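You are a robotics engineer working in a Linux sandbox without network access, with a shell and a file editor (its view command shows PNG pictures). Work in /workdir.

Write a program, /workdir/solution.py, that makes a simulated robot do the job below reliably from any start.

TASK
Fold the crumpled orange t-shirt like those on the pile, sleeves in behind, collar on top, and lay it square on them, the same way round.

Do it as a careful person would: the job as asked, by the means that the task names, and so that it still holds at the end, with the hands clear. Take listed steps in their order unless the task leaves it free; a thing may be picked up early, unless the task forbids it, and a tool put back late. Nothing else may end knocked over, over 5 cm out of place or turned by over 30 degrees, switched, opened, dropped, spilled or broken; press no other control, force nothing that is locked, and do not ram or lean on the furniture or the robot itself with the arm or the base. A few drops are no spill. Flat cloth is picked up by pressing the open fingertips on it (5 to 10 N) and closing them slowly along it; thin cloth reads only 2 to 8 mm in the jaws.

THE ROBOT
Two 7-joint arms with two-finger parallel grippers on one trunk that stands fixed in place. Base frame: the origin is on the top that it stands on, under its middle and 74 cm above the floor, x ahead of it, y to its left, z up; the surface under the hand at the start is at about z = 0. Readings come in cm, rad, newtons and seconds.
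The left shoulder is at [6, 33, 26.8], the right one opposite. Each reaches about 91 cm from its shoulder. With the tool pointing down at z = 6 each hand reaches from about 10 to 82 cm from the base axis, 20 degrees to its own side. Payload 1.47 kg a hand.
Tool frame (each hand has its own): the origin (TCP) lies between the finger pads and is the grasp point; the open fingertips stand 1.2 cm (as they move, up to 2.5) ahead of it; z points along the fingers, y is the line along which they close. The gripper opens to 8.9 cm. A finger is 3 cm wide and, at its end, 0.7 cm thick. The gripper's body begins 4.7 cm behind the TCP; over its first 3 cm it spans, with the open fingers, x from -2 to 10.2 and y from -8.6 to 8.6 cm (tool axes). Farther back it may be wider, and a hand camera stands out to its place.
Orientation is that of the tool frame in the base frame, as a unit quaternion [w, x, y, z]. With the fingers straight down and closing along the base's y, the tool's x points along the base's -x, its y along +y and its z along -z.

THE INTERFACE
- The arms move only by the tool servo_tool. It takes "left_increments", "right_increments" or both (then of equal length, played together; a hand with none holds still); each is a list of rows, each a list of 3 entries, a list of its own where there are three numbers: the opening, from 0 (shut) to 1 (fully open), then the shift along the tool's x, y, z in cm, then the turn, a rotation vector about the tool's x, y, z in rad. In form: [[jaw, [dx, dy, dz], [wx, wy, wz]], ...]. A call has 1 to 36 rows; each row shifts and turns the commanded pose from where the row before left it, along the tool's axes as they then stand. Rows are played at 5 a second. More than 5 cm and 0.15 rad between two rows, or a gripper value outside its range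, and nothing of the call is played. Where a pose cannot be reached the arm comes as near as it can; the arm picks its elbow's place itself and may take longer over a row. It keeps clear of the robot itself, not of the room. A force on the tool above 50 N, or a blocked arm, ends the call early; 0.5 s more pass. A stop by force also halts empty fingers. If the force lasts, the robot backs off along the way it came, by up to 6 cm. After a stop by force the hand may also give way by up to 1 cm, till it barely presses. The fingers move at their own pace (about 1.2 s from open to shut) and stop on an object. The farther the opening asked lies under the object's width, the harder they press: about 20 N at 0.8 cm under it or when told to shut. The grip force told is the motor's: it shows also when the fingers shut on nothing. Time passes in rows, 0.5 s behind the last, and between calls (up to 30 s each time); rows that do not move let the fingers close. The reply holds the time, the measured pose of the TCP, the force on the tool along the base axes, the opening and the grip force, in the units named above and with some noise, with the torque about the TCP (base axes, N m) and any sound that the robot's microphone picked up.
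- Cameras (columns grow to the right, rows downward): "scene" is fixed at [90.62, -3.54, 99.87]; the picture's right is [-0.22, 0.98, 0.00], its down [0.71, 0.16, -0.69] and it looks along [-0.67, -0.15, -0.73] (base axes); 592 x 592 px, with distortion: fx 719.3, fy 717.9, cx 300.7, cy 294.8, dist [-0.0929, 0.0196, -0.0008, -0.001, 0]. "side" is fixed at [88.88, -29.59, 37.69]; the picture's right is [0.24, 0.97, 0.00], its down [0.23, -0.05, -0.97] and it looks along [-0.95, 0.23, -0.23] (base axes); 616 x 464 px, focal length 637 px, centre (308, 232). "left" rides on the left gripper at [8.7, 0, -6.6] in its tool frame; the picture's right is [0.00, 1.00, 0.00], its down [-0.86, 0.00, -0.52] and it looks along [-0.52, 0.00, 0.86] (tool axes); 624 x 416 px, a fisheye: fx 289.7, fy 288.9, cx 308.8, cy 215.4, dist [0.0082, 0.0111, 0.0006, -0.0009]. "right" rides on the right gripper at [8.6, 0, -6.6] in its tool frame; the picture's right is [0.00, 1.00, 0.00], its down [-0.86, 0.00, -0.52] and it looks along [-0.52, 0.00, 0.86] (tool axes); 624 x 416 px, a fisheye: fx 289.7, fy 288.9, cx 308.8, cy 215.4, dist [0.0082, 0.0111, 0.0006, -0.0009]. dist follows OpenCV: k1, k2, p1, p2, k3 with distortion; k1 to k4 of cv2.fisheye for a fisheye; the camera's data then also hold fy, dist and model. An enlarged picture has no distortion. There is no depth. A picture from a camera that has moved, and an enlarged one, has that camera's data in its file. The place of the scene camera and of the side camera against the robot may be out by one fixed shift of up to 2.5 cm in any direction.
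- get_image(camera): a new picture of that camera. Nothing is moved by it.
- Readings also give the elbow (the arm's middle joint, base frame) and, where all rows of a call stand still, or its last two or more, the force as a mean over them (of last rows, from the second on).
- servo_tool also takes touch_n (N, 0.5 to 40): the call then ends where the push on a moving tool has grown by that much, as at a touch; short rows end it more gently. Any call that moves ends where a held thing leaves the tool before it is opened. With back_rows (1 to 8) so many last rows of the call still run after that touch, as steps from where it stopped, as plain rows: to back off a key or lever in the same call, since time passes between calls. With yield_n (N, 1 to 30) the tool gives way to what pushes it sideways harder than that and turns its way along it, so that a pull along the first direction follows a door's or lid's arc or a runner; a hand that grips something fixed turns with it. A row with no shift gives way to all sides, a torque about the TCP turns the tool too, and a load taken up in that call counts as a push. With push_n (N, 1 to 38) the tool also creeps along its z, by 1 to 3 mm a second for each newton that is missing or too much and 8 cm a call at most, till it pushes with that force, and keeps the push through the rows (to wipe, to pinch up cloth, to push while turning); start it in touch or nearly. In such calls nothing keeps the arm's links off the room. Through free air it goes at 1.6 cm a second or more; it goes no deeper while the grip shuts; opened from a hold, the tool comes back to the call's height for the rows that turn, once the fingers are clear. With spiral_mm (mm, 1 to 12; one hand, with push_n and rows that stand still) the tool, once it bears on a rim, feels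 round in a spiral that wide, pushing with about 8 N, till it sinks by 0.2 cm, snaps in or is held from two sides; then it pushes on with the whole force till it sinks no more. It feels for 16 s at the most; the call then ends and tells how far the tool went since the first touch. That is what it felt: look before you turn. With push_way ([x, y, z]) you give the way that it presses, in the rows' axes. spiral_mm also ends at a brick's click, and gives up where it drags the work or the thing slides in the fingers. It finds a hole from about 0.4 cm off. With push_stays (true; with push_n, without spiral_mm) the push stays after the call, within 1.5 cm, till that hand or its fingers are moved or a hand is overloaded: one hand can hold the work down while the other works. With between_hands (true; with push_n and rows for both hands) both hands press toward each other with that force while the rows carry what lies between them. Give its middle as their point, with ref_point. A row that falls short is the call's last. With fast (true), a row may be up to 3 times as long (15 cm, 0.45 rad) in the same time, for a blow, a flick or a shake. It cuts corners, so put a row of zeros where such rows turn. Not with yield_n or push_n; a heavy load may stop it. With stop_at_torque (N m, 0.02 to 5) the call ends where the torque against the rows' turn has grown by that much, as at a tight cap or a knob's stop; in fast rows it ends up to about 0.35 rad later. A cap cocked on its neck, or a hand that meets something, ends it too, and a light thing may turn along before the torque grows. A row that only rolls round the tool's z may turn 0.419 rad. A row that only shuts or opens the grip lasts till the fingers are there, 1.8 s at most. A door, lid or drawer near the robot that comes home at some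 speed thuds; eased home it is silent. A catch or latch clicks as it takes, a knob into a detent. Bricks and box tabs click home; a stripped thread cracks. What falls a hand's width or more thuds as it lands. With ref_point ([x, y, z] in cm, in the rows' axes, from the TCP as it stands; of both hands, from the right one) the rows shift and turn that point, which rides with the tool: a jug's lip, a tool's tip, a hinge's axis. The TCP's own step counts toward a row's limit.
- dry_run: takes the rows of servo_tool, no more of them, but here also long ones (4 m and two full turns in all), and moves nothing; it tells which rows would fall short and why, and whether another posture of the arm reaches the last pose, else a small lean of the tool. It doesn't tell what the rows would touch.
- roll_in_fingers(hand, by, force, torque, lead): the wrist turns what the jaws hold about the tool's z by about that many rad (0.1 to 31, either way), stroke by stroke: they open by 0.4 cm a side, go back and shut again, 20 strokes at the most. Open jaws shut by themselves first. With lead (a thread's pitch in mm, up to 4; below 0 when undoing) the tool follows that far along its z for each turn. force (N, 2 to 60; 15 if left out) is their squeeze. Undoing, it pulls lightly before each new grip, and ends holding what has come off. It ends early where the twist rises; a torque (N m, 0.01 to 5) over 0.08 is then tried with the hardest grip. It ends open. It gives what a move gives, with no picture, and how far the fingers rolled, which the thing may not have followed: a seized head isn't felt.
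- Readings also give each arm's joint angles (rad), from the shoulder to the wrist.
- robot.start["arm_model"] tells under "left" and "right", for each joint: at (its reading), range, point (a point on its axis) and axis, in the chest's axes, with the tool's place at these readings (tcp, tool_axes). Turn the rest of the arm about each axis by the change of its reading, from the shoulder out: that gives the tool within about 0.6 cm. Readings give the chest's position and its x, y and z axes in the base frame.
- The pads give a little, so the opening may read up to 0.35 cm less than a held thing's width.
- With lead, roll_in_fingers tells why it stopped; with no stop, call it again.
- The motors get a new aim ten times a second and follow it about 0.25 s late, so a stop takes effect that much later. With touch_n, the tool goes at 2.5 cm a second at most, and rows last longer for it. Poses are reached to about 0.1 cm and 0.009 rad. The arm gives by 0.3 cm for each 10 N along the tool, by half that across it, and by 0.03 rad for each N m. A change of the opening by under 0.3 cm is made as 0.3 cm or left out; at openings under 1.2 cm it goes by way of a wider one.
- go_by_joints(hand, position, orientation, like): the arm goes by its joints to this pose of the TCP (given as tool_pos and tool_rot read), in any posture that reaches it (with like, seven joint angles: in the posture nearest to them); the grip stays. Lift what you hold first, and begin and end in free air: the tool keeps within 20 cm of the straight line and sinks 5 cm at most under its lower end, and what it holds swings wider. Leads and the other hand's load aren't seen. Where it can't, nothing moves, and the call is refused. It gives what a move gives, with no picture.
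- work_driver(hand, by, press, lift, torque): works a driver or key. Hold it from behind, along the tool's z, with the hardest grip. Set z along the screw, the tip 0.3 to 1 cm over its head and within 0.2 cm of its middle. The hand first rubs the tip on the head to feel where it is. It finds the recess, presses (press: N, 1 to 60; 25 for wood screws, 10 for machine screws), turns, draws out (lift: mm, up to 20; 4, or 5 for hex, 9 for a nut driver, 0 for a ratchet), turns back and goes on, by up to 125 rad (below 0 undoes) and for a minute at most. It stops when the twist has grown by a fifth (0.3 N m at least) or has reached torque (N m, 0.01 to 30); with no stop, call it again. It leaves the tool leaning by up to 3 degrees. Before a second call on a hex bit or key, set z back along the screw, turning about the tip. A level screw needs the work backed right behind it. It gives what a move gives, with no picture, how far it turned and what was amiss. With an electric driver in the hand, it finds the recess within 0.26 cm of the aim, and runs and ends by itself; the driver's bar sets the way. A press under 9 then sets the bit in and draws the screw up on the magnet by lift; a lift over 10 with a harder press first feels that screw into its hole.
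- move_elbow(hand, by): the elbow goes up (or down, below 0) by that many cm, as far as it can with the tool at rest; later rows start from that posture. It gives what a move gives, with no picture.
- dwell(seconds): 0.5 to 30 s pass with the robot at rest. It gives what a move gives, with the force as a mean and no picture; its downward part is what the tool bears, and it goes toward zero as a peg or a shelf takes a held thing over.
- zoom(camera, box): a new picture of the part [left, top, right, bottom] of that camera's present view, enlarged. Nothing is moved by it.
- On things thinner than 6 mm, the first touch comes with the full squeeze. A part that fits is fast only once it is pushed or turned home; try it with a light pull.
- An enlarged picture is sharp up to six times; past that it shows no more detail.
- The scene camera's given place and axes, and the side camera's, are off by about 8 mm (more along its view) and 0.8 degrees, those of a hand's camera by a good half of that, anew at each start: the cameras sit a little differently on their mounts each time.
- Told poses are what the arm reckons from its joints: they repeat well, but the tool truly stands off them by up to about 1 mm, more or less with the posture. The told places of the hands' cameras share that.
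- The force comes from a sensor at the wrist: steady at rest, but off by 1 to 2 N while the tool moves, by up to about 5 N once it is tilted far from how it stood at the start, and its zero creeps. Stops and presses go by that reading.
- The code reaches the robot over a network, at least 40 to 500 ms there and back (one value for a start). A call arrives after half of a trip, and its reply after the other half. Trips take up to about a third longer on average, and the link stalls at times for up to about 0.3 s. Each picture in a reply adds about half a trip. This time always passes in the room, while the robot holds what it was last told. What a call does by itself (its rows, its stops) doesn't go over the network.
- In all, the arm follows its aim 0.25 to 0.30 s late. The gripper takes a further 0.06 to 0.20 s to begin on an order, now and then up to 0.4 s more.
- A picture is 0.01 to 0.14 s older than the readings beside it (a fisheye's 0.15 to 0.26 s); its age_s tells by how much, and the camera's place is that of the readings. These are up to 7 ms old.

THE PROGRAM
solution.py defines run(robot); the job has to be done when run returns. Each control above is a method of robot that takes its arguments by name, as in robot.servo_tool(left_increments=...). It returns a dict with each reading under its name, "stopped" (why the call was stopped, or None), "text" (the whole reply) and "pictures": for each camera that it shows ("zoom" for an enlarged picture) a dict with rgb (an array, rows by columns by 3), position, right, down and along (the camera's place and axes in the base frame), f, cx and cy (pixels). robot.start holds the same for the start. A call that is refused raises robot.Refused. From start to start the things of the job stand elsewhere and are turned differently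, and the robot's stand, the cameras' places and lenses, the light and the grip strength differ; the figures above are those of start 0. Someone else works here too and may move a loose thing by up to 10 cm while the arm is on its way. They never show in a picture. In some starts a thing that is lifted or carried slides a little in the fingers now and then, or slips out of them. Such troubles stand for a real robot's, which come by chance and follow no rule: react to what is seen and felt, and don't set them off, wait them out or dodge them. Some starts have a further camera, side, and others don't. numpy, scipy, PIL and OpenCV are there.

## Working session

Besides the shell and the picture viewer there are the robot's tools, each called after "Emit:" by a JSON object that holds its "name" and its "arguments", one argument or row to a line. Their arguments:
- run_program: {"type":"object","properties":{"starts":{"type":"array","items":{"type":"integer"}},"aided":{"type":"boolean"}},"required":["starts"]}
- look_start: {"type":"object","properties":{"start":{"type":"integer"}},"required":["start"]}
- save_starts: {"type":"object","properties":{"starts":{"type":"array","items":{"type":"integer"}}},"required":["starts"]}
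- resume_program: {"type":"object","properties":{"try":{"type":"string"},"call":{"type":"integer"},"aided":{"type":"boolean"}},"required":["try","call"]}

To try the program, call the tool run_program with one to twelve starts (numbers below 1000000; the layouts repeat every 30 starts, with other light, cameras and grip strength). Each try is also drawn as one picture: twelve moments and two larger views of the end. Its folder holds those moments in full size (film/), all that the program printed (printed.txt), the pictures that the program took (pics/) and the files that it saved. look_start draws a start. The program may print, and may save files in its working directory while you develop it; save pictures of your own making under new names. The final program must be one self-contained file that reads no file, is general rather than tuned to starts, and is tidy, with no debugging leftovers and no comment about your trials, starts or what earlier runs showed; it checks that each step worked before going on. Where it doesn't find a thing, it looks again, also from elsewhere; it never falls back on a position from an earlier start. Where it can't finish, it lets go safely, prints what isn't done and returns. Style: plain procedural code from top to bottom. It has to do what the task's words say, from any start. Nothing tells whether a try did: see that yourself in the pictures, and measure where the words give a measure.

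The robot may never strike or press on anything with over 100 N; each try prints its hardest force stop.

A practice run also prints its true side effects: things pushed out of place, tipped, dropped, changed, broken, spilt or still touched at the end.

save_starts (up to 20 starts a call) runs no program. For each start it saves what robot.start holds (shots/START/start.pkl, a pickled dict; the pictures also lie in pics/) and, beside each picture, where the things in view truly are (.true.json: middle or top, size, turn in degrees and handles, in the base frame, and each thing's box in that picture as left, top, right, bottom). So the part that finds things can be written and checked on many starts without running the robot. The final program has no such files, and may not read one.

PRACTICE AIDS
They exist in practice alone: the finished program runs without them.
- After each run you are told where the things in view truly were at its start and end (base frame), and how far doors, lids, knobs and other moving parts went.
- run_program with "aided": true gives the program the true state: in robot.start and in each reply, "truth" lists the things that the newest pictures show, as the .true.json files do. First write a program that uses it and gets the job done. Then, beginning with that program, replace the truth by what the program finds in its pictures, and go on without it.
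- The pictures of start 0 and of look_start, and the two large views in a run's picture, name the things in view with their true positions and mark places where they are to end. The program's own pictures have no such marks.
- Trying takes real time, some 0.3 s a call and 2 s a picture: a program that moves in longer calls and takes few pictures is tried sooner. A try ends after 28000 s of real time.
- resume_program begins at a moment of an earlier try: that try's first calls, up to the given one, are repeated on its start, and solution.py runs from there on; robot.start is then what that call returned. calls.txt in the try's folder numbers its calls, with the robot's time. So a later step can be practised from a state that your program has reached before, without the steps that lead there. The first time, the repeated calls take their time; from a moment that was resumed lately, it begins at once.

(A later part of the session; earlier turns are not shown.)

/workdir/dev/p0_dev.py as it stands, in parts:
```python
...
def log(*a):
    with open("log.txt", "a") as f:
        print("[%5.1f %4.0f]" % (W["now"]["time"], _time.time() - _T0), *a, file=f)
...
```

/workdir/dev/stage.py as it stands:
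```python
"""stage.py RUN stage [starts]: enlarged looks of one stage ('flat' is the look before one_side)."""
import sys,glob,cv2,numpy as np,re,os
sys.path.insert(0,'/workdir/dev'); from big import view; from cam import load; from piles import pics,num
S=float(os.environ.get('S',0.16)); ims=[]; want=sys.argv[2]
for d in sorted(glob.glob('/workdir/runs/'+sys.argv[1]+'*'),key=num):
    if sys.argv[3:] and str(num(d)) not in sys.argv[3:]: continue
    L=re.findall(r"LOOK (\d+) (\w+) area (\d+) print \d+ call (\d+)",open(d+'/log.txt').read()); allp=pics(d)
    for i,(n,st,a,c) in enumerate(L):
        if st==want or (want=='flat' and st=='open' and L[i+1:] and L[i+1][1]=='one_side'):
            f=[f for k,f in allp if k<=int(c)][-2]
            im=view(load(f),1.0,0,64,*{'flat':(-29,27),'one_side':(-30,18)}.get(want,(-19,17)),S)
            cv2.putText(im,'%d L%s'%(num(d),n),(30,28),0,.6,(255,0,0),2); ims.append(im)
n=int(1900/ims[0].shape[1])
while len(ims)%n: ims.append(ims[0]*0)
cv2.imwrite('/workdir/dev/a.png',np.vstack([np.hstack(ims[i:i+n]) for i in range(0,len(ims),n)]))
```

```bash
cd /workdir && python3 - <<'E'
import re,glob
for d in sorted(glob.glob('/workdir/runs/044_start*')):
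    if int(d[-2:]) not in (42,48,50,52,55,53,58): continue
    L=open(d+'/log.txt').read().split('\n')
    for i,l in enumerate(L):
        if '  half [' in l:
            k=max(j for j in range(i) if 'LOOK' in L[j])
            print('==',d[-2:],L[k][14:175])
            for m in L[k+1:i]:
                if 'plan' in m: print('  ',m[14:150])
            n=0
            for m in L[i+1:]:
                if ' back ' in m: break
                if ' g' in m and 'F[' in m:
                    n+=1
                    if n>=4: print('  ',re.sub(r' q\[[^\]]*\]| F\[[^\]]*\]','',m)[14:190])
E
```

```text
== 42 OOK 12 both_sides area 803 print 0 call 108 {'middle': [29.0, -6.25], 'along': [1.0, -0.0], 'width': 19.25, 'length': 46.75, 'fill': 0.89} None
    plan ['left', 'right'] room -14.6 cost 39.1 it0 bend 0.0 Ljoints 1.0@3 Lmast -3.9@7 Lwalls 0.6@3 Ltable 1.4@7 Rreach -14.6@4 Rjoints -1
    plan ['left', 'right'] room -2.9 cost 16.3 it1 bend 3.6 Ljoints 0.3@5 Lmast -2.9@7 Lwalls 0.7@3 Rjoints 0.1@3 Rself -1.0@7 Rmast 1.0@7 
    plan ['left', 'right'] room -17.8 cost 46.4 it0 bend 0.0 Ljoints 0.9@3 Lmast -2.3@7 Lwalls 1.6@3 Rjoints -17.8@7 Rwalls -2.7@3 = 1.0@6 
    plan ['left', 'right'] room 0.4 cost 12.9 it4 bend 21.4 Ljoints 1.7@7 Lmast 2.2@7 Lwalls 1.6@3 Rjoints 0.4@3 Rself 0.9@7 Rmast 0.7@7 Rw
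    plan ['left', 'right'] room -1.3 cost 15.5 it3 bend 10.5 Ljoints -0.1@7 Lmast -1.3@7 Lwalls 1.4@3 Rjoints -0.0@3 Rself 0.0@7 Rmast 0.8@
    plan ['left', 'right'] room -14.1 cost 40.1 it0 bend 0.0 Ljoints 1.2@3 Lmast -4.2@7 Lwalls -3.4@3 Rreach -14.1@4 Rjoints -10.8@4 Rself 
    plan ['left', 'right'] room -0.8 cost 15.8 it4 bend 21.9 Ljoints 0.9@7 Lmast 1.7@7 Lwalls 1.8@3 Rjoints -0.8@3 Rself 0.5@7 Rmast 0.9@7 
    plan ['left', 'right'] room -2.5 cost 18.2 it1 bend 4.7 Ljoints 0.4@3 Lmast -2.2@7 Lwalls -2.5@3 Rjoints -1.7@4 Rself -1.2@7 Rmast 0.9@
    plan ['left', 'right'] room -15.3 cost 44.1 it2 bend 7.7 Lreach 0.5@7 Ljoints -2.0@7 Lmast -2.7@7 Lwalls 0.7@3 Rreach -7.8@4 Rjoints -1
    plan ['left', 'right'] room -2.2 cost 16.7 it1 bend 3.9 Ljoints 1.9@7 Lwalls -0.6@3 Rjoints 1.3@3 Rself -1.9@7 Rmast 1.7@7 Rwalls -2.2@
    plan ['left', 'right'] room 0.6 cost 12.4 it5 bend 10.6 Rjoints 0.6@3 Rself 1.2@7 Rmast 1.8@7 Rwalls 1.3@3 = 0.9@4 tilts [22, 13]
    plan ['left', 'right'] room -17.8 cost 48.5 it0 bend 0.0 Ljoints 0.8@3 Lmast 0.8@7 Lwalls 1.4@3 Rjoints -17.8@7 Rwalls -2.7@3 = 1.2@6 t
    plan ['left', 'right'] room -0.5 cost 15.3 it3 bend 12.5 Lwalls 0.4@3 Rjoints -0.5@3 Rself 1.2@7 Rmast 1.0@7 Rwalls 2.1@3 tilts [29, 21
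    plan ['left', 'right'] room -13.0 cost 40.4 it1 bend 3.3 Ljoints -7.2@7 Lmast -2.7@7 Lwalls -2.7@3 Rjoints -13.0@4 Rself -2.1@7 Rmast 2
    plan ['left', 'right'] room 0.1 cost 13.6 it2 bend 8.0 Rjoints 0.1@3 Rself 2.2@5 Rwalls 0.2@3 = 1.1@4 tilts [5, 14]
    plan ['left', 'right'] room 0.7 cost 13.3 it4 bend 10.3 Ljoints 1.5@3 Rjoints 0.7@3 Rself 0.8@7 Rmast 1.6@7 Rtable 2.2@7 = 1.5@2 tilts 
    plan ['left', 'right'] room -9.7 cost 35.4 it2 bend 8.0 Ljoints 0.0@3 Lmast -3.5@7 Lwalls 0.5@3 Ltable 1.8@7 Rjoints -9.7@7 Rmast -1.7@
    plan ['left', 'right'] room 1.2 cost 13.0 it5 bend 14.8 Ljoints 1.6@3 Lwalls 2.1@3 Rjoints 1.4@4 Rself 1.2@7 Rwalls 2.0@3 = 1.6@6 tilts
    plan ['left', 'right'] room -4.3 cost 22.7 it0 bend 0.0 Ljoints 0.7@7 Lmast -1.3@7 Lwalls 2.0@3 Rjoints 1.6@2 Rself -4.3@7 Rwalls -1.7@
    plan ['left', 'right'] room 1.0 cost 14.6 it5 bend 15.1 Ljoints 1.4@3 Lwalls 1.0@3 Rjoints 1.4@4 Rself 1.9@7 Rmast 2.0@7 Rwalls 1.1@3 =
      l [49.0, 0.2, 0.9, -0.1, -22.4, 5.9] g0.45 r [48.8, -12.9, 0.6, 359.9, -14.2, -7.8] g0.51
      l [32.8, 0.5, 15.6, -0.1, -30.2, 11.2] g0.39 r [32.8, -13.1, 15.6, 360.0, -34.8, -4.5] g0.39
      l [14.1, 0.4, 3.5, -0.1, 14.6, 11.5] g0.45 r [14.0, -12.9, 3.6, 360.0, -47.0, 11.9] g0.39
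      l [14.1, 0.7, 12.0, 0.1, 14.1, 11.8] g4.05 r [14.4, -14.8, 12.0, 360.1, -52.6, 13.4] g3.99
== 42 OOK 35 both_sides area 760 print 0 call 291 {'middle': [31.83, -7.48], 'along': [1.0, 0.05], 'width': 20.81, 'length': 41.98, 'fill': 0.87} None
    plan ['left', 'right'] room 1.3 cost 8.5 it6 bend 13.5 Rreach 1.4@1 Rjoints 1.3@3 Rwalls 1.4@3 = 1.5@2 tilts [24, 20]
    plan ['left', 'right'] room 0.9 cost 9.6 it3 bend 8.4 Ljoints 1.0@3 Rjoints 0.9@3 Rwalls 0.9@3 = 1.5@2 tilts [15, 12]
    plan ['left', 'right'] room -0.0 cost 11.7 it2 bend 4.5 Ljoints 0.4@3 Lwalls 1.5@2 Rjoints -0.0@3 Rwalls 0.4@3 = 1.5@2 tilts [20, 19]
    plan ['left', 'right'] room 0.1 cost 11.5 it1 bend 2.5 Ljoints 1.1@3 Lwalls 1.6@2 Rjoints 0.4@3 Rself 0.1@7 Rwalls 0.4@3 = 1.1@6 tilts 
    plan ['left', 'right'] room 0.3 cost 11.7 it1 bend 3.3 Ljoints 0.9@3 Lwalls 1.0@3 Rjoints 0.6@3 Rself 0.8@7 Rwalls 0.3@3 = 2.0@7 tilts 
    plan ['left', 'right'] room -1.2 cost 15.5 it4 bend 12.5 Ljoints 1.0@3 Rreach 1.3@1 Rjoints 0.5@3 Rself 0.6@6 Rwalls -1.2@3 = 1.3@4 til
    plan ['left', 'right'] room 1.2 cost 10.8 it5 bend 11.8 Ljoints 1.5@4 Lwalls 1.2@2 Rself 1.7@7 Rwalls 1.2@3 = 2.0@2 tilts [23, 27]
    plan ['left', 'right'] room 0.9 cost 11.6 it5 bend 10.6 Ljoints 1.9@3 Rjoints 0.9@3 Rwalls 0.9@3 = 1.5@2 tilts [16, 12]
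    plan ['left', 'right'] room 1.5 cost 10.9 it5 bend 10.1 Ljoints 1.9@7 Rjoints 1.8@1 = 1.5@2 tilts [27, 29]
    plan ['left', 'right'] room 0.7 cost 11.9 it2 bend 6.6 Ljoints 1.5@3 Lwalls 1.4@3 Rjoints 0.7@3 Rwalls 1.1@3 tilts [14, 13]
    plan ['left', 'right'] room -1.8 cost 17.3 it3 bend 10.1 Ljoints 1.2@3 Lwalls 2.0@2 Rreach -1.1@4 Rjoints 1.4@3 Rwalls -1.8@3 = 2.2@5 t
    plan ['left', 'right'] room 0.0 cost 14.2 it3 bend 8.1 Ljoints 0.7@3 Lwalls 0.6@3 Rjoints 0.0@3 Rself 1.9@7 Rwalls 0.9@3 = 2.1@4 tilts 
    plan ['left', 'right'] room -2.3 cost 19.2 it3 bend 11.9 Ljoints 0.5@3 Lwalls 1.4@2 Rjoints -2.3@4 Rself 0.8@7 Rwalls -2.3@3 = 1.7@7 ti
    plan ['left', 'right'] room -2.3 cost 19.6 it3 bend 10.2 Ljoints 0.9@3 Lwalls 1.0@3 Rreach 2.0@1 Rjoints 1.6@1 Rwalls -2.3@3 = 1.7@4 ti
    plan ['left', 'right'] room -0.2 cost 14.7 it4 bend 8.6 Rjoints 0.5@3 Rself 1.8@7 Rwalls -0.2@3 tilts [3, 13]
      l [49.3, 0.6, 1.0, 2.7, -25.3, 11.6] g0.69 r [49.9, -12.9, 0.7, 362.6, -20.2, -10.6] g0.27
      l [37.4, 0.0, 12.2, 2.4, -48.9, 3.8] g0.60 r [38.1, -13.4, 12.4, 363.0, -21.5, -4.5] g0.27
      l [23.2, -1.0, 3.6, 2.8, -35.4, 31.5] g0.60 r [23.9, -14.2, 3.5, 362.8, -9.2, 18.8] g0.27
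      l [24.0, -1.6, 12.6, 3.2, -35.7, 43.3] g3.99 r [23.5, -13.5, 12.6, 362.8, -4.8, 9.1] g3.96
== 48 OOK 12 both_sides area 845 print 0 call 87 {'middle': [38.33, -4.32], 'along': [-1.0, 0.03], 'width': 21.51, 'length': 45.68, 'fill': 0.86} None
    plan ['left', 'right'] room 2.3 cost 4.5 it3 bend 6.0  tilts [11, 8]
    plan ['left', 'right'] room 2.7 cost 4.2 it4 bend 4.0  tilts [8, 6]
      l [56.2, 3.4, 0.6, -1.2, -9.1, 9.4] g0.45 r [55.9, -11.0, 0.5, 358.3, -6.9, -5.9] g0.45
      l [42.7, 3.6, 13.4, -1.7, -34.8, 3.2] g0.39 r [42.2, -11.4, 13.4, 358.8, -22.3, -6.5] g0.39
      l [26.8, 3.1, 3.5, -1.7, -38.6, 17.7] g0.39 r [26.3, -11.4, 3.5, 358.6, -21.5, 10.8] g0.39
      l [26.8, 3.4, 12.0, -1.6, -38.6, 17.5] g3.99 r [26.3, -11.7, 12.0, 358.4, -21.4, 11.0] g3.99
== 48 OOK 29 both_sides area 787 print 0 call 252 {'middle': [37.64, -2.85], 'along': [-1.0, 0.02], 'width': 20.81, 'length': 42.84, 'fill': 0.88} None
    plan ['left', 'right'] room 2.7 cost 3.5 it5 bend 4.3  tilts [9, 8]
      l [56.5, 3.0, 1.0, -1.4, -9.4, 24.0] g0.75 r [56.3, -12.1, 0.7, 358.6, -9.1, -17.2] g0.27
      l [43.3, 3.7, 13.2, -1.0, -38.2, 2.0] g0.69 r [42.9, -11.4, 13.2, 359.2, -21.8, -5.8] g0.27
      l [27.6, 4.6, 3.6, -1.1, -39.4, 23.2] g0.69 r [27.4, -10.5, 3.4, 358.8, -36.1, 17.6] g0.27
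      l [27.7, 4.6, 12.2, -1.0, -43.4, 34.1] g3.96 r [27.4, -10.3, 12.2, 358.8, -33.9, 13.1] g3.96
== 50 OOK 10 both_sides area 857 print 0 call 82 {'middle': [37.1, -5.61], 'along': [1.0, 0.08], 'width': 19.7, 'length': 48.23, 'fill': 0.9} None
    plan ['left', 'right'] room 1.5 cost 7.0 it4 bend 14.0 Rself 1.5@7 Rwalls 2.0@3 tilts [9, 33]
    plan ['left', 'right'] room 0.6 cost 9.2 it3 bend 10.3 Ljoints 2.0@7 Rjoints 0.9@3 Rwalls 0.6@3 = 1.4@4 tilts [6, 22]
    plan ['left', 'right'] room 2.2 cost 7.5 it6 bend 18.0 Rwalls 2.2@3 tilts [9, 33]
    plan ['left', 'right'] room 1.4 cost 8.5 it3 bend 10.3 Lmast 1.6@7 Rwalls 1.4@3 = 1.9@4 tilts [3, 21]
    plan ['left', 'right'] room 0.1 cost 11.7 it3 bend 10.4 Ljoints 1.2@3 Lwalls 0.4@3 Rjoints 0.1@3 Rwalls 0.1@3 = 1.1@4 tilts [20, 24]
    plan ['left', 'right'] room 2.3 cost 7.3 it8 bend 12.8  tilts [9, 43]
    plan ['left', 'right'] room 0.1 cost 11.3 it2 bend 5.8 Ljoints 1.6@7 Lmast 1.3@7 Rjoints 0.5@3 Rwalls 0.1@3 = 1.3@1 tilts [5, 20]
    plan ['left', 'right'] room 0.4 cost 11.4 it3 bend 7.7 Ljoints 1.6@3 Lwalls 0.9@3 Rjoints 1.0@3 Rwalls 0.4@3 tilts [18, 21]
    plan ['left', 'right'] room 2.7 cost 7.5 it8 bend 15.5  tilts [6, 42]
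      l [57.6, 2.5, 0.6, 4.7, -10.7, 6.8] g0.59 r [58.9, -11.7, 1.2, 184.9, -32.1, -14.7] g0.31
      l [39.8, 1.6, 17.2, 4.5, -34.9, 9.9] g0.36 r [41.1, -13.0, 17.4, 184.8, -33.3, -9.0] g0.31
      l [18.9, 0.0, 3.4, 4.9, -3.9, 7.1] g0.36 r [20.0, -14.1, 3.6, 184.8, 9.4, -0.6] g0.28
      l [18.8, 0.3, 11.7, 4.9, -4.0, 6.9] g4.03 r [20.0, -14.4, 11.9, 184.8, 9.2, -0.5] g4.00
== 50 OOK 31 both_sides area 796 print 0 call 277 {'middle': [37.56, -7.0], 'along': [1.0, 0.02], 'width': 20.33, 'length': 43.04, 'fill': 0.91} None
    plan ['left', 'right'] room 0.6 cost 7.6 it1 bend 3.6 Rjoints 0.8@3 Rself 0.6@7 Rwalls 0.6@3 tilts [6, 17]
    plan ['left', 'right'] room 1.5 cost 7.1 it3 bend 9.0 Rjoints 1.7@3 Rwalls 1.5@3 tilts [4, 18]
    plan ['left', 'right'] room 2.2 cost 6.7 it5 bend 9.2  tilts [7, 27]
    plan ['left', 'right'] room 1.5 cost 7.5 it8 bend 3.8 Rjoints 1.5@3 Rself 2.0@7 Rwalls 1.6@3 tilts [5, 14]
    plan ['left', 'right'] room 0.6 cost 10.0 it2 bend 5.4 Ljoints 1.5@3 Lwalls 0.9@3 Rjoints 0.6@3 Rself 1.6@6 Rwalls 0.6@3 = 1.8@1 tilts 
    plan ['left', 'right'] room 1.0 cost 9.2 it4 bend 6.6 Rjoints 1.0@2 Rwalls 1.6@3 tilts [7, 25]
    plan ['left', 'right'] room 1.3 cost 8.9 it4 bend 6.9 Rjoints 1.5@3 Rwalls 1.3@3 tilts [5, 17]
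    plan ['left', 'right'] room 1.0 cost 9.8 it2 bend 6.2 Ljoints 2.1@3 Lwalls 1.2@3 Rjoints 1.0@3 Rself 1.8@7 Rwalls 1.0@3 tilts [17, 16]
    plan ['left', 'right'] room 2.0 cost 8.0 it6 bend 8.0 Rwalls 2.0@3 tilts [4, 23]
      l [56.8, 1.2, 0.8, 1.0, -8.5, 17.7] g0.67 r [57.2, -13.8, 1.1, 180.8, -27.3, -17.7] g0.48
      l [42.8, 1.0, 13.7, 0.6, -34.8, 5.5] g0.45 r [43.2, -14.3, 14.0, 180.9, -44.7, 0.0] g0.39
      l [26.5, 0.5, 3.5, 1.1, -35.9, 28.1] g0.45 r [26.7, -14.6, 3.5, 181.1, -18.5, 14.9] g0.39
      l [27.1, 0.6, 12.5, 0.9, -38.8, 40.4] g4.03 r [26.8, -15.0, 12.5, 181.2, -18.0, 14.5] g4.00
== 52 OOK 14 both_sides area 798 print 0 call 110 {'middle': [32.88, -1.12], 'along': [-1.0, 0.0], 'width': 21.0, 'length': 42.0, 'fill': 0.9} None
    plan ['left', 'right'] room 1.9 cost 5.3 it8 bend 5.0 Ljoints 1.9@3 Rjoints 1.9@3 tilts [10, 9]
    plan ['left', 'right'] room 2.3 cost 5.6 it5 bend 8.8  tilts [7, 7]
      l [52.1, 4.8, 0.8, -0.1, -10.7, 18.4] g0.63 r [52.0, -8.9, 0.9, 359.9, -10.7, -19.0] g0.63
      l [38.7, 5.4, 13.1, -0.1, -36.6, 3.1] g0.48 r [38.8, -8.8, 13.1, 360.1, -23.9, -6.1] g0.55
      l [23.3, 6.0, 3.5, 0.0, -34.3, 4.7] g0.48 r [23.4, -8.1, 3.6, 359.9, -11.5, -2.3] g0.55
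      l [23.3, 6.2, 11.6, -0.1, -34.3, 4.3] g3.96 r [23.4, -8.5, 11.7, 360.0, -11.5, -2.5] g3.96
== 53 OOK 12 both_sides area 870 print 0 call 108 {'middle': [28.6, -5.0], 'along': [-0.99, 0.17], 'width': 21.53, 'length': 45.67, 'fill': 0.89} None
    plan ['left', 'right'] room 2.2 cost 4.7 it5 bend 7.4  tilts [10, 27]
    plan ['left', 'right'] room 2.2 cost 5.3 it6 bend 6.7  tilts [8, 26]
      l [10.3, 6.6, 0.7, -10.1, 12.4, 13.3] g0.64 r [7.7, -6.9, 1.2, 350.1, 23.8, -22.9] g0.56
      l [25.4, 3.5, 15.7, -9.6, 36.8, 7.9] g0.48 r [23.1, -10.3, 15.8, 350.0, 32.3, -18.4] g0.28
      l [44.0, -0.6, 3.4, -10.1, 44.9, 5.8] g0.48 r [41.5, -14.5, 3.4, 350.6, 44.5, -7.2] g0.28
      l [44.1, -0.3, 11.7, -10.0, 44.9, 5.7] g3.96 r [41.6, -14.9, 11.9, 350.6, 44.6, -7.2] g3.96
== 55 OOK 14 both_sides area 823 print 0 call 130 {'middle': [36.88, -8.74], 'along': [1.0, 0.05], 'width': 20.05, 'length': 46.94, 'fill': 0.87} None
    plan ['left', 'right'] room 0.4 cost 8.2 it2 bend 5.7 Rjoints 0.5@3 Rself 1.4@6 Rwalls 0.4@3 = 0.9@0 tilts [5, 18]
    plan ['left', 'right'] room 1.1 cost 7.8 it5 bend 10.1 Rjoints 1.4@3 Rwalls 1.1@3 = 2.0@2 tilts [1, 18]
    plan ['left', 'right'] room 1.2 cost 9.0 it3 bend 11.6 Ljoints 2.2@7 Rwalls 1.2@3 = 1.9@2 tilts [5, 22]
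    plan ['left', 'right'] room 1.3 cost 7.9 it3 bend 4.2 Rjoints 1.3@3 Rwalls 1.4@3 tilts [2, 15]
    plan ['left', 'right'] room 1.0 cost 9.6 it4 bend 9.6 Ljoints 1.7@3 Lwalls 1.0@3 Rreach 1.5@1 tilts [19, 27]
    plan ['left', 'right'] room 2.2 cost 7.6 it7 bend 13.2 Rself 2.2@7 tilts [6, 41]
    plan ['left', 'right'] room 1.6 cost 8.6 it5 bend 8.6 Rwalls 1.6@3 = 2.2@2 tilts [1, 20]
    plan ['left', 'right'] room 1.0 cost 10.2 it3 bend 8.4 Ljoints 1.4@7 Lwalls 1.7@3 Rjoints 1.0@3 Rself 2.0@7 Rwalls 1.1@3 tilts [18, 18]
    plan ['left', 'right'] room 1.2 cost 9.4 it2 bend 5.9 Rjoints 1.5@2 Rwalls 1.2@3 tilts [5, 20]
    plan ['left', 'right'] room 2.2 cost 7.6 it7 bend 4.7 Rjoints 2.2@3 tilts [5, 11]
    plan ['left', 'right'] room 1.3 cost 9.5 it4 bend 4.4 Rjoints 1.4@3 Rwalls 1.3@3 tilts [2, 14]
    plan ['left', 'right'] room 1.8 cost 9.6 it4 bend 8.0 Lwalls 2.0@3 Rwalls 1.8@3 tilts [14, 16]
    plan ['left', 'right'] room 1.7 cost 9.1 it5 bend 4.8 Rjoints 1.8@2 Rself 2.2@7 Rwalls 1.7@3 tilts [0, 18]
      l [55.9, -0.1, 0.5, 2.9, -7.6, 8.4] g0.35 r [56.8, -13.2, 1.3, 208.1, -33.6, -26.6] g0.12
      l [55.9, 0.3, 8.3, 2.9, -9.2, 8.6] g3.97 r [56.9, -13.8, 9.4, 208.0, -31.6, -30.8] g4.00
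== 55 OOK 15 halved area 816 print 0 call 138 {'middle': [37.64, -8.76], 'along': [1.0, 0.05], 'width': 19.87, 'length': 47.54, 'fill': 0.86} None
    plan ['left', 'right'] room 1.7 cost 9.4 it7 bend 13.7 = 1.7@2 tilts [8, 34]
    plan ['left', 'right'] room 0.6 cost 11.7 it4 bend 7.7 Rjoints 0.9@3 = 0.6@2 tilts [4, 16]
    plan ['left', 'right'] room 1.4 cost 12.2 it4 bend 18.6 = 1.4@2 tilts [8, 30]
    plan ['left', 'right'] room 1.0 cost 12.2 it3 bend 9.2 Ljoints 1.3@7 Rjoints 1.0@3 Rwalls 1.2@3 = 1.2@2 tilts [1, 16]
    plan ['left', 'right'] room 2.3 cost 9.1 it3 bend 7.2  tilts [8, 9]
    plan ['left', 'right'] room 0.9 cost 12.9 it4 bend 9.0 Lreach 1.7@7 Ljoints 1.5@6 Lwalls 0.9@3 Rjoints 1.6@3 tilts [21, 12]
    plan ['left', 'right'] room 1.5 cost 12.2 it8 bend 16.2 Rjoints 1.5@2 tilts [9, 37]
      l [51.3, -0.3, 0.5, 2.6, 8.6, 6.7] g0.41 r [52.4, -13.9, 0.5, 183.0, -8.8, -5.9] g0.41
      l [40.3, -1.2, 11.6, 2.9, -31.7, 4.8] g0.41 r [40.9, -14.6, 11.6, 182.6, -19.4, -7.7] g0.32
      l [26.8, -2.3, 3.5, 2.7, -41.3, 37.9] g0.35 r [27.5, -16.0, 3.6, 182.5, -21.8, 21.3] g0.29
      l [26.8, -2.1, 12.7, 2.7, -41.2, 37.9] g4.03 r [27.5, -16.3, 12.8, 182.7, -21.9, 21.4] g4.00
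== 58 OOK 11 both_sides area 781 print 0 call 93 {'middle': [28.52, -3.61], 'along': [-0.99, 0.17], 'width': 19.59, 'length': 44.62, 'fill': 0.89} None
    plan ['left', 'right'] room 2.3 cost 4.6 it5 bend 8.4  tilts [7, 28]
    plan ['left', 'right'] room 2.3 cost 5.4 it5 bend 7.5  tilts [9, 27]
      l [10.2, 7.0, 0.7, -9.7, 9.5, 12.7] g0.63 r [7.8, -5.8, 1.1, 350.0, 25.1, -19.3] g0.59
      l [24.8, 4.5, 15.0, -9.8, 36.6, 7.3] g0.48 r [22.6, -8.7, 15.2, 350.4, 31.8, -15.4] g0.55
      l [42.7, 0.8, 3.5, -9.5, 52.5, 2.3] g0.48 r [40.4, -12.4, 3.6, 349.9, 42.9, -13.2] g0.55
      l [42.8, 1.2, 11.6, -9.5, 52.5, 2.3] g4.00 r [40.4, -12.7, 11.9, 350.1, 43.0, -13.2] g3.96
```

```bash
cd /workdir && ls runs | sed 's/_start.*//' | uniq -c | tail -12 | tr '\n' ' '; ls runs/042* | head -20 | tr '\n' ' '; grep -ho '"end scoop": *[0-9.]*' -r dev runs/0[34]*/*.py 2>/dev/null | sort | uniq -c; python3 - <<'E'
import re,glob,numpy as np
for d in sorted(glob.glob('/workdir/runs/0[34]*')):
    try: L=open(d+'/log.txt').read().split('\n')
    except: continue
    if d.split('/')[-1][:3] in('043','044'): continue
    for i,l in enumerate(L):
        if '  free ' in l:
            rows=[]
            for m in L[i:]:
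                if ' back ' in m or 'plan slide' in m: break
                x=re.findall(r'[lr] (\[[^\]]*\]) g([\d.]+) F(\[[^\]]*\])',m)
                if len(x)==2: rows.append([(eval(a),float(g),eval(f)) for a,g,f in x])
            print(d.split('/')[-1],'L',[r[0][1] for r in rows[2:7]],'R',[r[1][1] for r in rows[2:7]])
E
```

```text
      1 033       1 034       1 035       1 036       1 037       1 038       1 039       1 040       1 041       1 042      12 043      12 044 calls.txt film film.png log.txt pics printed.txt s01_pinched.png s02_laid.png s03_pinched.png s04_laid.png s05_pinched.png s06_up.png s07_laid.png s08_pinched.png s09_over.png s10_on.png solution.py state01.pkl state02.pkl state03.pkl       3 "end scoop": 3.4
030_start0 L [4.4, 0.76, 0.69, 0.69, 0.69] R [4.48, 0.8, 0.69, 0.69, 0.69]
030_start12 L [4.45, 0.72, 0.61, 0.56, 0.56] R [4.45, 0.67, 0.61, 0.61, 0.61]
030_start15 L [4.4, 0.8, 0.68, 0.68, 0.68] R [4.48, 0.6, 0.48, 0.48, 0.48]
030_start17 L [4.44, 0.76, 0.64, 0.64, 0.64] R [4.44, 0.76, 0.69, 0.69, 0.69]
030_start3 L [4.44, 0.68, 0.52, 0.48, 0.48] R [4.44, 0.52, 0.52, 0.48, 0.48]
030_start4 L [4.44, 0.72, 0.6, 0.64, 0.64] R [4.36, 0.84, 0.76, 0.76, 0.76]
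030_start6 L [3.53, 0.73, 0.64, 0.64, 0.64] R [3.56, 0.39, 0.31, 0.31, 0.31]
030_start7 L [3.56, 0.44, 0.4, 0.4, 0.4] R [3.61, 0.59, 0.53, 0.48, 0.53]
030_start9 L [4.45, 0.84, 0.76, 0.76, 0.76] R [4.45, 0.72, 0.51, 0.51, 0.51]
033_start15 L [4.04, 0.84, 0.76, 0.68, 0.68] R [4.04, 1.0, 0.88, 0.84, 0.84]
034_start15 L [4.04, 1.12, 1.0, 1.0, 1.0] R [4.0, 1.08, 0.92, 0.88, 0.88]
036_start15 L [4.04, 0.76, 0.68, 0.68, 0.68] R [3.88, 0.8, 0.72, 0.72, 0.68]
039_start15 L [3.88, 0.84, 0.52, 0.52, 0.52] R [4.0, 1.12, 0.92, 0.68, 0.6]
040_start15 L [4.0, 0.84, 0.68, 0.68, 0.64] R [4.04, 1.08, 0.8, 0.76, 0.76]
041_start15 L [3.4, 0.84, 0.76, 0.76, 0.76] R [3.48, 0.88, 0.76, 0.76, 0.76]
042_start15 L [] R []
```

```bash
cd /workdir && for s in 40 51 53 54 56 57 58 42 48 50 52 55; do grep -E "first fold|LOOK [0-9]+ (both|halved)" runs/044_start$s/log.txt | sed -E "s/^\[[^]]*\] +//; s/print.*'width'/w/" | cut -c1-125 | sed "s/^/$s /"; done; python3 dev/stage.py 044 one_side 42 48 50 52 55 53 54
```

```text
40 first fold [ 9.6 11.2] [9.1, 9.6, 9.7, 10.0, 10.1, 10.1, 10.2, 10.2, 10.5, 10.6, 10.6, 10.7, 10.7, 10.8, 10.8, 10.6, 10.7, 10
40 LOOK 16 both_sides area 858 w: 20.78, 'length': 45.75, 'fill': 0.9} None
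40 LOOK 17 halved area 444 w: 21.24, 'length': 23.5, 'fill': 0.89} None
51 first fold [ 8.5 11.2] [8.1, 8.5, 8.9, 9.4, 9.4, 9.6, 9.6, 9.8, 10.0, 9.9, 10.0, 10.2, 10.1, 10.3, 10.5, 10.4, 10.6, 10.5] [1
51 LOOK 13 both_sides area 849 w: 19.94, 'length': 46.96, 'fill': 0.91} None
51 LOOK 14 halved area 427 w: 20.03, 'length': 23.39, 'fill': 0.91} None
53 first fold [ 9.9 10.5] [9.6, 9.9, 10.1, 10.2, 10.0, 10.1, 10.2, 10.3, 10.2, 10.1, 10.1, 10.2, 10.3, 10.5, 10.3, 10.6, 10.3, 1
53 LOOK 12 both_sides area 870 w: 21.53, 'length': 45.67, 'fill': 0.89} None
53 LOOK 13 halved area 455 w: 22.2, 'length': 23.01, 'fill': 0.89} None
54 first fold [10.1 10.6] [8.9, 9.5, 9.8, 10.1, 10.4, 10.6, 10.9, 11.0, 11.1, 11.0, 11.1, 10.9, 11.0, 10.6, 10.2, 10.0, 9.6, 9.5
54 LOOK 11 both_sides area 871 w: 21.45, 'length': 45.07, 'fill': 0.9} None
54 LOOK 12 halved area 428 w: 22.0, 'length': 22.25, 'fill': 0.88} None
56 first fold [9.3 9.7] [8.7, 9.1, 9.4, 9.4, 9.5, 9.6, 9.7, 9.7, 9.6, 9.6, 9.7, 9.5, 9.6, 9.7, 9.5, 9.5, 9.6, 9.4, 9.3] [17.8, 1
56 LOOK 15 both_sides area 834 w: 19.25, 'length': 47.52, 'fill': 0.91} None
56 LOOK 16 halved area 399 w: 20.0, 'length': 21.75, 'fill': 0.92} None
57 first fold [9.  9.2] [8.9, 8.9, 9.1, 9.1, 9.1, 9.1, 9.1, 9.1, 9.1, 9.1, 9.1, 9.1, 9.0, 9.0, 9.1, 9.3, 9.3, 9.1, 9.1] [17.6, 1
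57 LOOK 21 both_sides area 910 w: 21.17, 'length': 48.01, 'fill': 0.9} None
57 LOOK 22 halved area 441 w: 21.39, 'length': 22.9, 'fill': 0.9} None
58 first fold [9.1 9.3] [9.3, 9.4, 9.1, 9.2, 8.8, 8.9, 9.1, 9.3, 9.4, 9.4, 9.2, 9.2, 9.4, 9.3, 9.3, 9.4, 9.2, 9.2] [17.5, 17.5, 
58 LOOK 11 both_sides area 781 w: 19.59, 'length': 44.62, 'fill': 0.89} None
58 LOOK 12 halved area 387 w: 20.32, 'length': 21.73, 'fill': 0.88} None
42 first fold [ 8.9 10.4] [8.7, 8.9, 9.1, 9.3, 9.4, 9.6, 9.5, 9.4, 9.6, 9.5, 9.7, 9.9, 9.8, 9.9, 9.9, 9.8, 10.0, 9.9, 10.1] [17.
42 LOOK 12 both_sides area 803 w: 19.25, 'length': 46.75, 'fill': 0.89} None
42 LOOK 13 halved area 383 w: 19.89, 'length': 22.01, 'fill': 0.88} None
42 first fold [16.2 16.2] [15.3, 15.3, 15.7, 15.9, 16.0, 16.0, 16.2, 16.2, 16.3, 16.4, 17.2, 18.3, 18.5, 18.4, 18.8, 14.8, 13.7,
42 first fold [9.5 8.6] [9.3, 9.6, 9.8, 9.6, 9.1, 9.1, 9.1, 8.9, 8.9, 8.7, 8.7, 8.7, 8.7, 9.0, 9.0, 9.0, 9.1] [17.0, 17.0, 17.2,
42 LOOK 35 both_sides area 760 w: 20.81, 'length': 41.98, 'fill': 0.87} None
42 LOOK 36 halved area 435 w: 20.89, 'length': 22.95, 'fill': 0.91} None
48 first fold [ 8.7 10.4] [8.5, 8.7, 8.9, 8.9, 9.1, 9.3, 9.3, 9.5, 9.4, 9.7, 9.6, 9.8, 9.8, 9.7, 10.0, 9.9, 9.9, 10.1, 9.8] [16.
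48 LOOK 12 both_sides area 845 w: 21.51, 'length': 45.68, 'fill': 0.86} None
48 LOOK 13 halved area 421 w: 21.45, 'length': 22.15, 'fill': 0.89} None
48 first fold [ 7.2 11. ] [7.3, 7.6, 7.7, 8.0, 8.3, 8.6, 8.7, 8.8, 9.1, 9.2, 9.3, 9.6, 9.6, 10.0, 10.0, 10.1, 10.2] [17.8, 17.7,
48 LOOK 29 both_sides area 787 w: 20.81, 'length': 42.84, 'fill': 0.88} None
48 LOOK 30 halved area 474 w: 20.75, 'length': 26.0, 'fill': 0.88} None
50 first fold [ 8.7 10.1] [8.5, 8.7, 8.8, 9.0, 9.0, 9.2, 9.3, 9.5, 9.4, 9.4, 9.5, 9.5, 9.4, 9.6, 9.5, 9.7, 9.6, 9.8, 9.8] [17.7,
50 LOOK 10 both_sides area 857 w: 19.7, 'length': 48.23, 'fill': 0.9} None
50 LOOK 11 halved area 395 w: 20.0, 'length': 21.75, 'fill': 0.91} None
50 first fold [ 8.3 11.1] [8.6, 8.6, 8.9, 8.9, 9.0, 9.1, 9.1, 9.4, 9.6, 9.8, 9.9, 9.9, 10.2, 10.2, 10.4, 10.5, 10.7, 10.4] [17.2
50 LOOK 31 both_sides area 796 w: 20.33, 'length': 43.04, 'fill': 0.91} None
50 LOOK 32 halved area 411 w: 20.5, 'length': 21.5, 'fill': 0.93} None
52 first fold [ 7.5 11.4] [7.6, 7.9, 8.0, 8.3, 8.6, 8.9, 9.1, 9.4, 9.5, 9.8, 9.8, 9.9, 10.3, 10.2, 10.3, 10.5, 10.6] [18.0, 17.4
52 LOOK 14 both_sides area 798 w: 21.0, 'length': 42.0, 'fill': 0.9} None
52 LOOK 15 halved area 416 w: 21.25, 'length': 21.75, 'fill': 0.9} None
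55 first fold [ 9.1 10. ] [8.7, 9.0, 9.3, 9.4, 9.5, 9.6, 9.6, 9.5, 9.6, 9.7, 9.8, 9.6, 9.7, 9.8, 9.6, 9.7, 9.7, 9.8, 9.7] [17.4,
55 LOOK 14 both_sides area 823 w: 20.05, 'length': 46.94, 'fill': 0.87} None
55 LOOK 15 halved area 816 w: 19.87, 'length': 47.54, 'fill': 0.86} None
55 LOOK 16 halved area 423 w: 20.32, 'length': 23.15, 'fill': 0.9} None
```

View /workdir/dev/a.png

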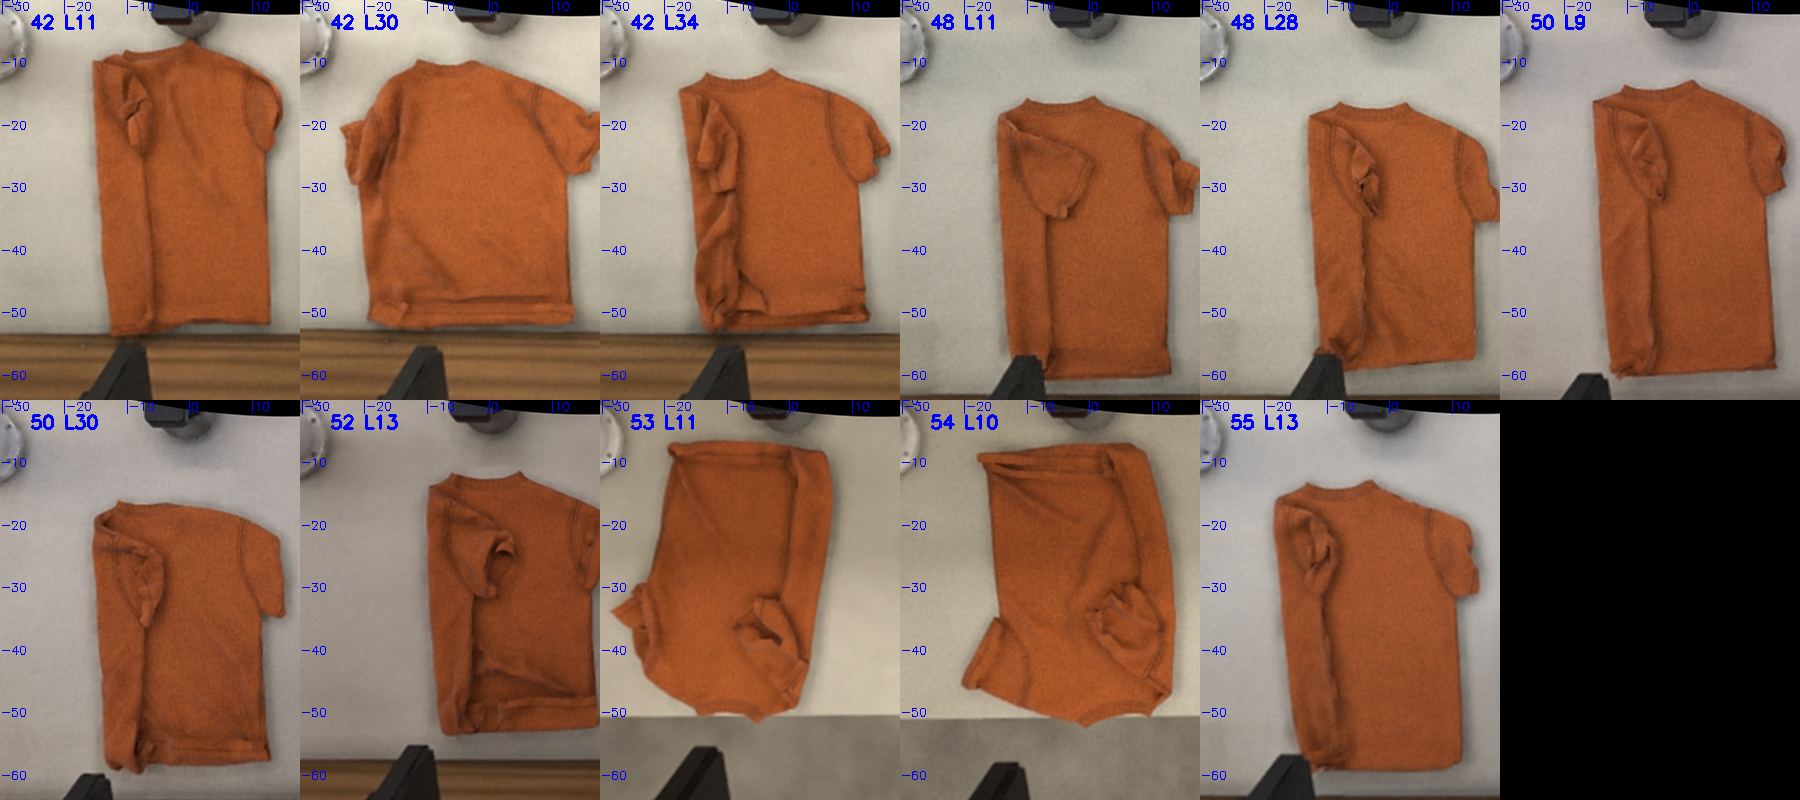

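```bash
cd /workdir && python3 dev/front.py 044 0.62 52 55 57 40; grep -E "LOOK|hems|flat\?|OP " runs/044_start52/log.txt | tail -42 | cut -c15-200 | sed -E "s/call.*//"
```

```text
 flat? area 1453 length 41.0 neck 0.26 [11.8  0.3] sleeves [25.6 21.2] shoulders [18.8 20.8] body [[16.8, 16.9, 16.8, 17.1, 17.2, 17.0, 17.1, 16.9], [17.0, 17.0, 16.9, 17.0, 17.0, 16.9, 
OOK 13 one_side area 1066 print 0 
OOK 14 both_sides area 798 print 0 
OOK 15 halved area 416 print 0 
OOK 19 on_pile area 0 print 0 
P draw_out
OOK 23 on_pile area 254 print 0 
 hems [] corners [([27.0, -37.0], 0.09), ([25.0, -32.0], 0.27), ([30.0, -22.0], 0.32), ([39.0, -45.0], 0.33), ([32.0, -43.0], 0.33), ([44.0, -30.0], 0.39)]
P draw_out
OOK 24 open area 522 print 0 
 hems [] corners [([27.0, -5.0], 0.32), ([40.0, -15.0], 0.36), ([42.0, -31.0], 0.37), ([32.0, -40.0], 0.38), ([40.0, -38.0], 0.39)]
P corners
OOK 25 open area 720 print 0 
 hems [] corners [([17.0, 19.0], 0.15), ([43.0, 0.0], 0.33), ([32.0, -27.0], 0.33), ([36.0, -21.0], 0.39), ([19.0, -20.0], 0.42)]
P corners
OOK 26 open area 1281 print 105 
 hems [(np.float64(3.5), [39.0, 26.0], [14.0, 19.0]), (np.float64(3.9), [17.0, -20.0], [46.0, -19.0])] corners [([14.0, 19.0], 0.22), ([39.0, 26.0], 0.28), ([46.0, -19.0], 0.32), ([17.0,
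P corners
OOK 27 open area 778 print 0 
 hems [] corners [([19.0, 24.0], 0.19), ([19.0, -17.0], 0.2), ([21.0, -27.0], 0.26), ([40.0, 14.0], 0.34), ([37.0, -19.0], 0.34), ([18.0, -5.0], 0.36)]
P corners
OOK 28 open area 1047 print 0 
 hems [(np.float64(4.2), [51.0, 9.0], [22.0, 25.0]), (np.float64(5.3), [46.0, -14.0], [23.0, -27.0])] corners [([22.0, 25.0], 0.17), ([51.0, 9.0], 0.31), ([23.0, -27.0], 0.32), ([42.0, 1
P corners
OOK 29 open area 1209 print 100 
 hems [(np.float64(3.7), [47.0, -20.0], [18.0, -19.0])] corners [([16.0, 20.0], 0.18), ([37.0, 24.0], 0.28), ([18.0, -19.0], 0.28), ([47.0, -20.0], 0.35), ([36.0, -23.0], 0.38), ([52.0, 
P draw_out
OOK 30 open area 521 print 0 
 hems [] corners [([28.0, 1.0], 0.25), ([36.0, -42.0], 0.31), ([47.0, -9.0], 0.32), ([39.0, -4.0], 0.37), ([40.0, -39.0], 0.4)]
P corners
OOK 31 open area 718 print 0 
 hems [] corners [([20.0, 24.0], 0.23), ([23.0, -25.0], 0.29), ([41.0, 6.0], 0.32), ([44.0, -1.0], 0.33), ([31.0, -20.0], 0.36)]
P corners
OOK 32 open area 981 print 98 
 hems [(np.float64(3.1), [18.0, -20.0], [47.0, -16.0]), (np.float64(3.8), [15.0, 15.0], [18.0, -20.0])] corners [([19.0, 19.0], 0.24), ([47.0, -16.0], 0.31), ([18.0, -20.0], 0.31), ([15.
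P hem 2
OOK 35 open area 1431 print 0 
 hems [(np.float64(3.8), [9.0, -7.0], [19.0, 18.0]), (np.float64(4.2), [53.0, -14.0], [55.0, 18.0])] corners [([55.0, 18.0], 0.29), ([32.0, -22.0], 0.32), ([19.0, 18.0], 0.35), ([9.0, -7
P corners
OOK 36 open area 1115 print 0 
 hems [(np.float64(3.7), [42.0, -21.0], [54.0, 9.0]), (np.float64(4.4), [54.0, 9.0], [22.0, 25.0])] corners [([22.0, 25.0], 0.26), ([20.0, -23.0], 0.27), ([54.0, 9.0], 0.32), ([44.0, 11.
P corners
```

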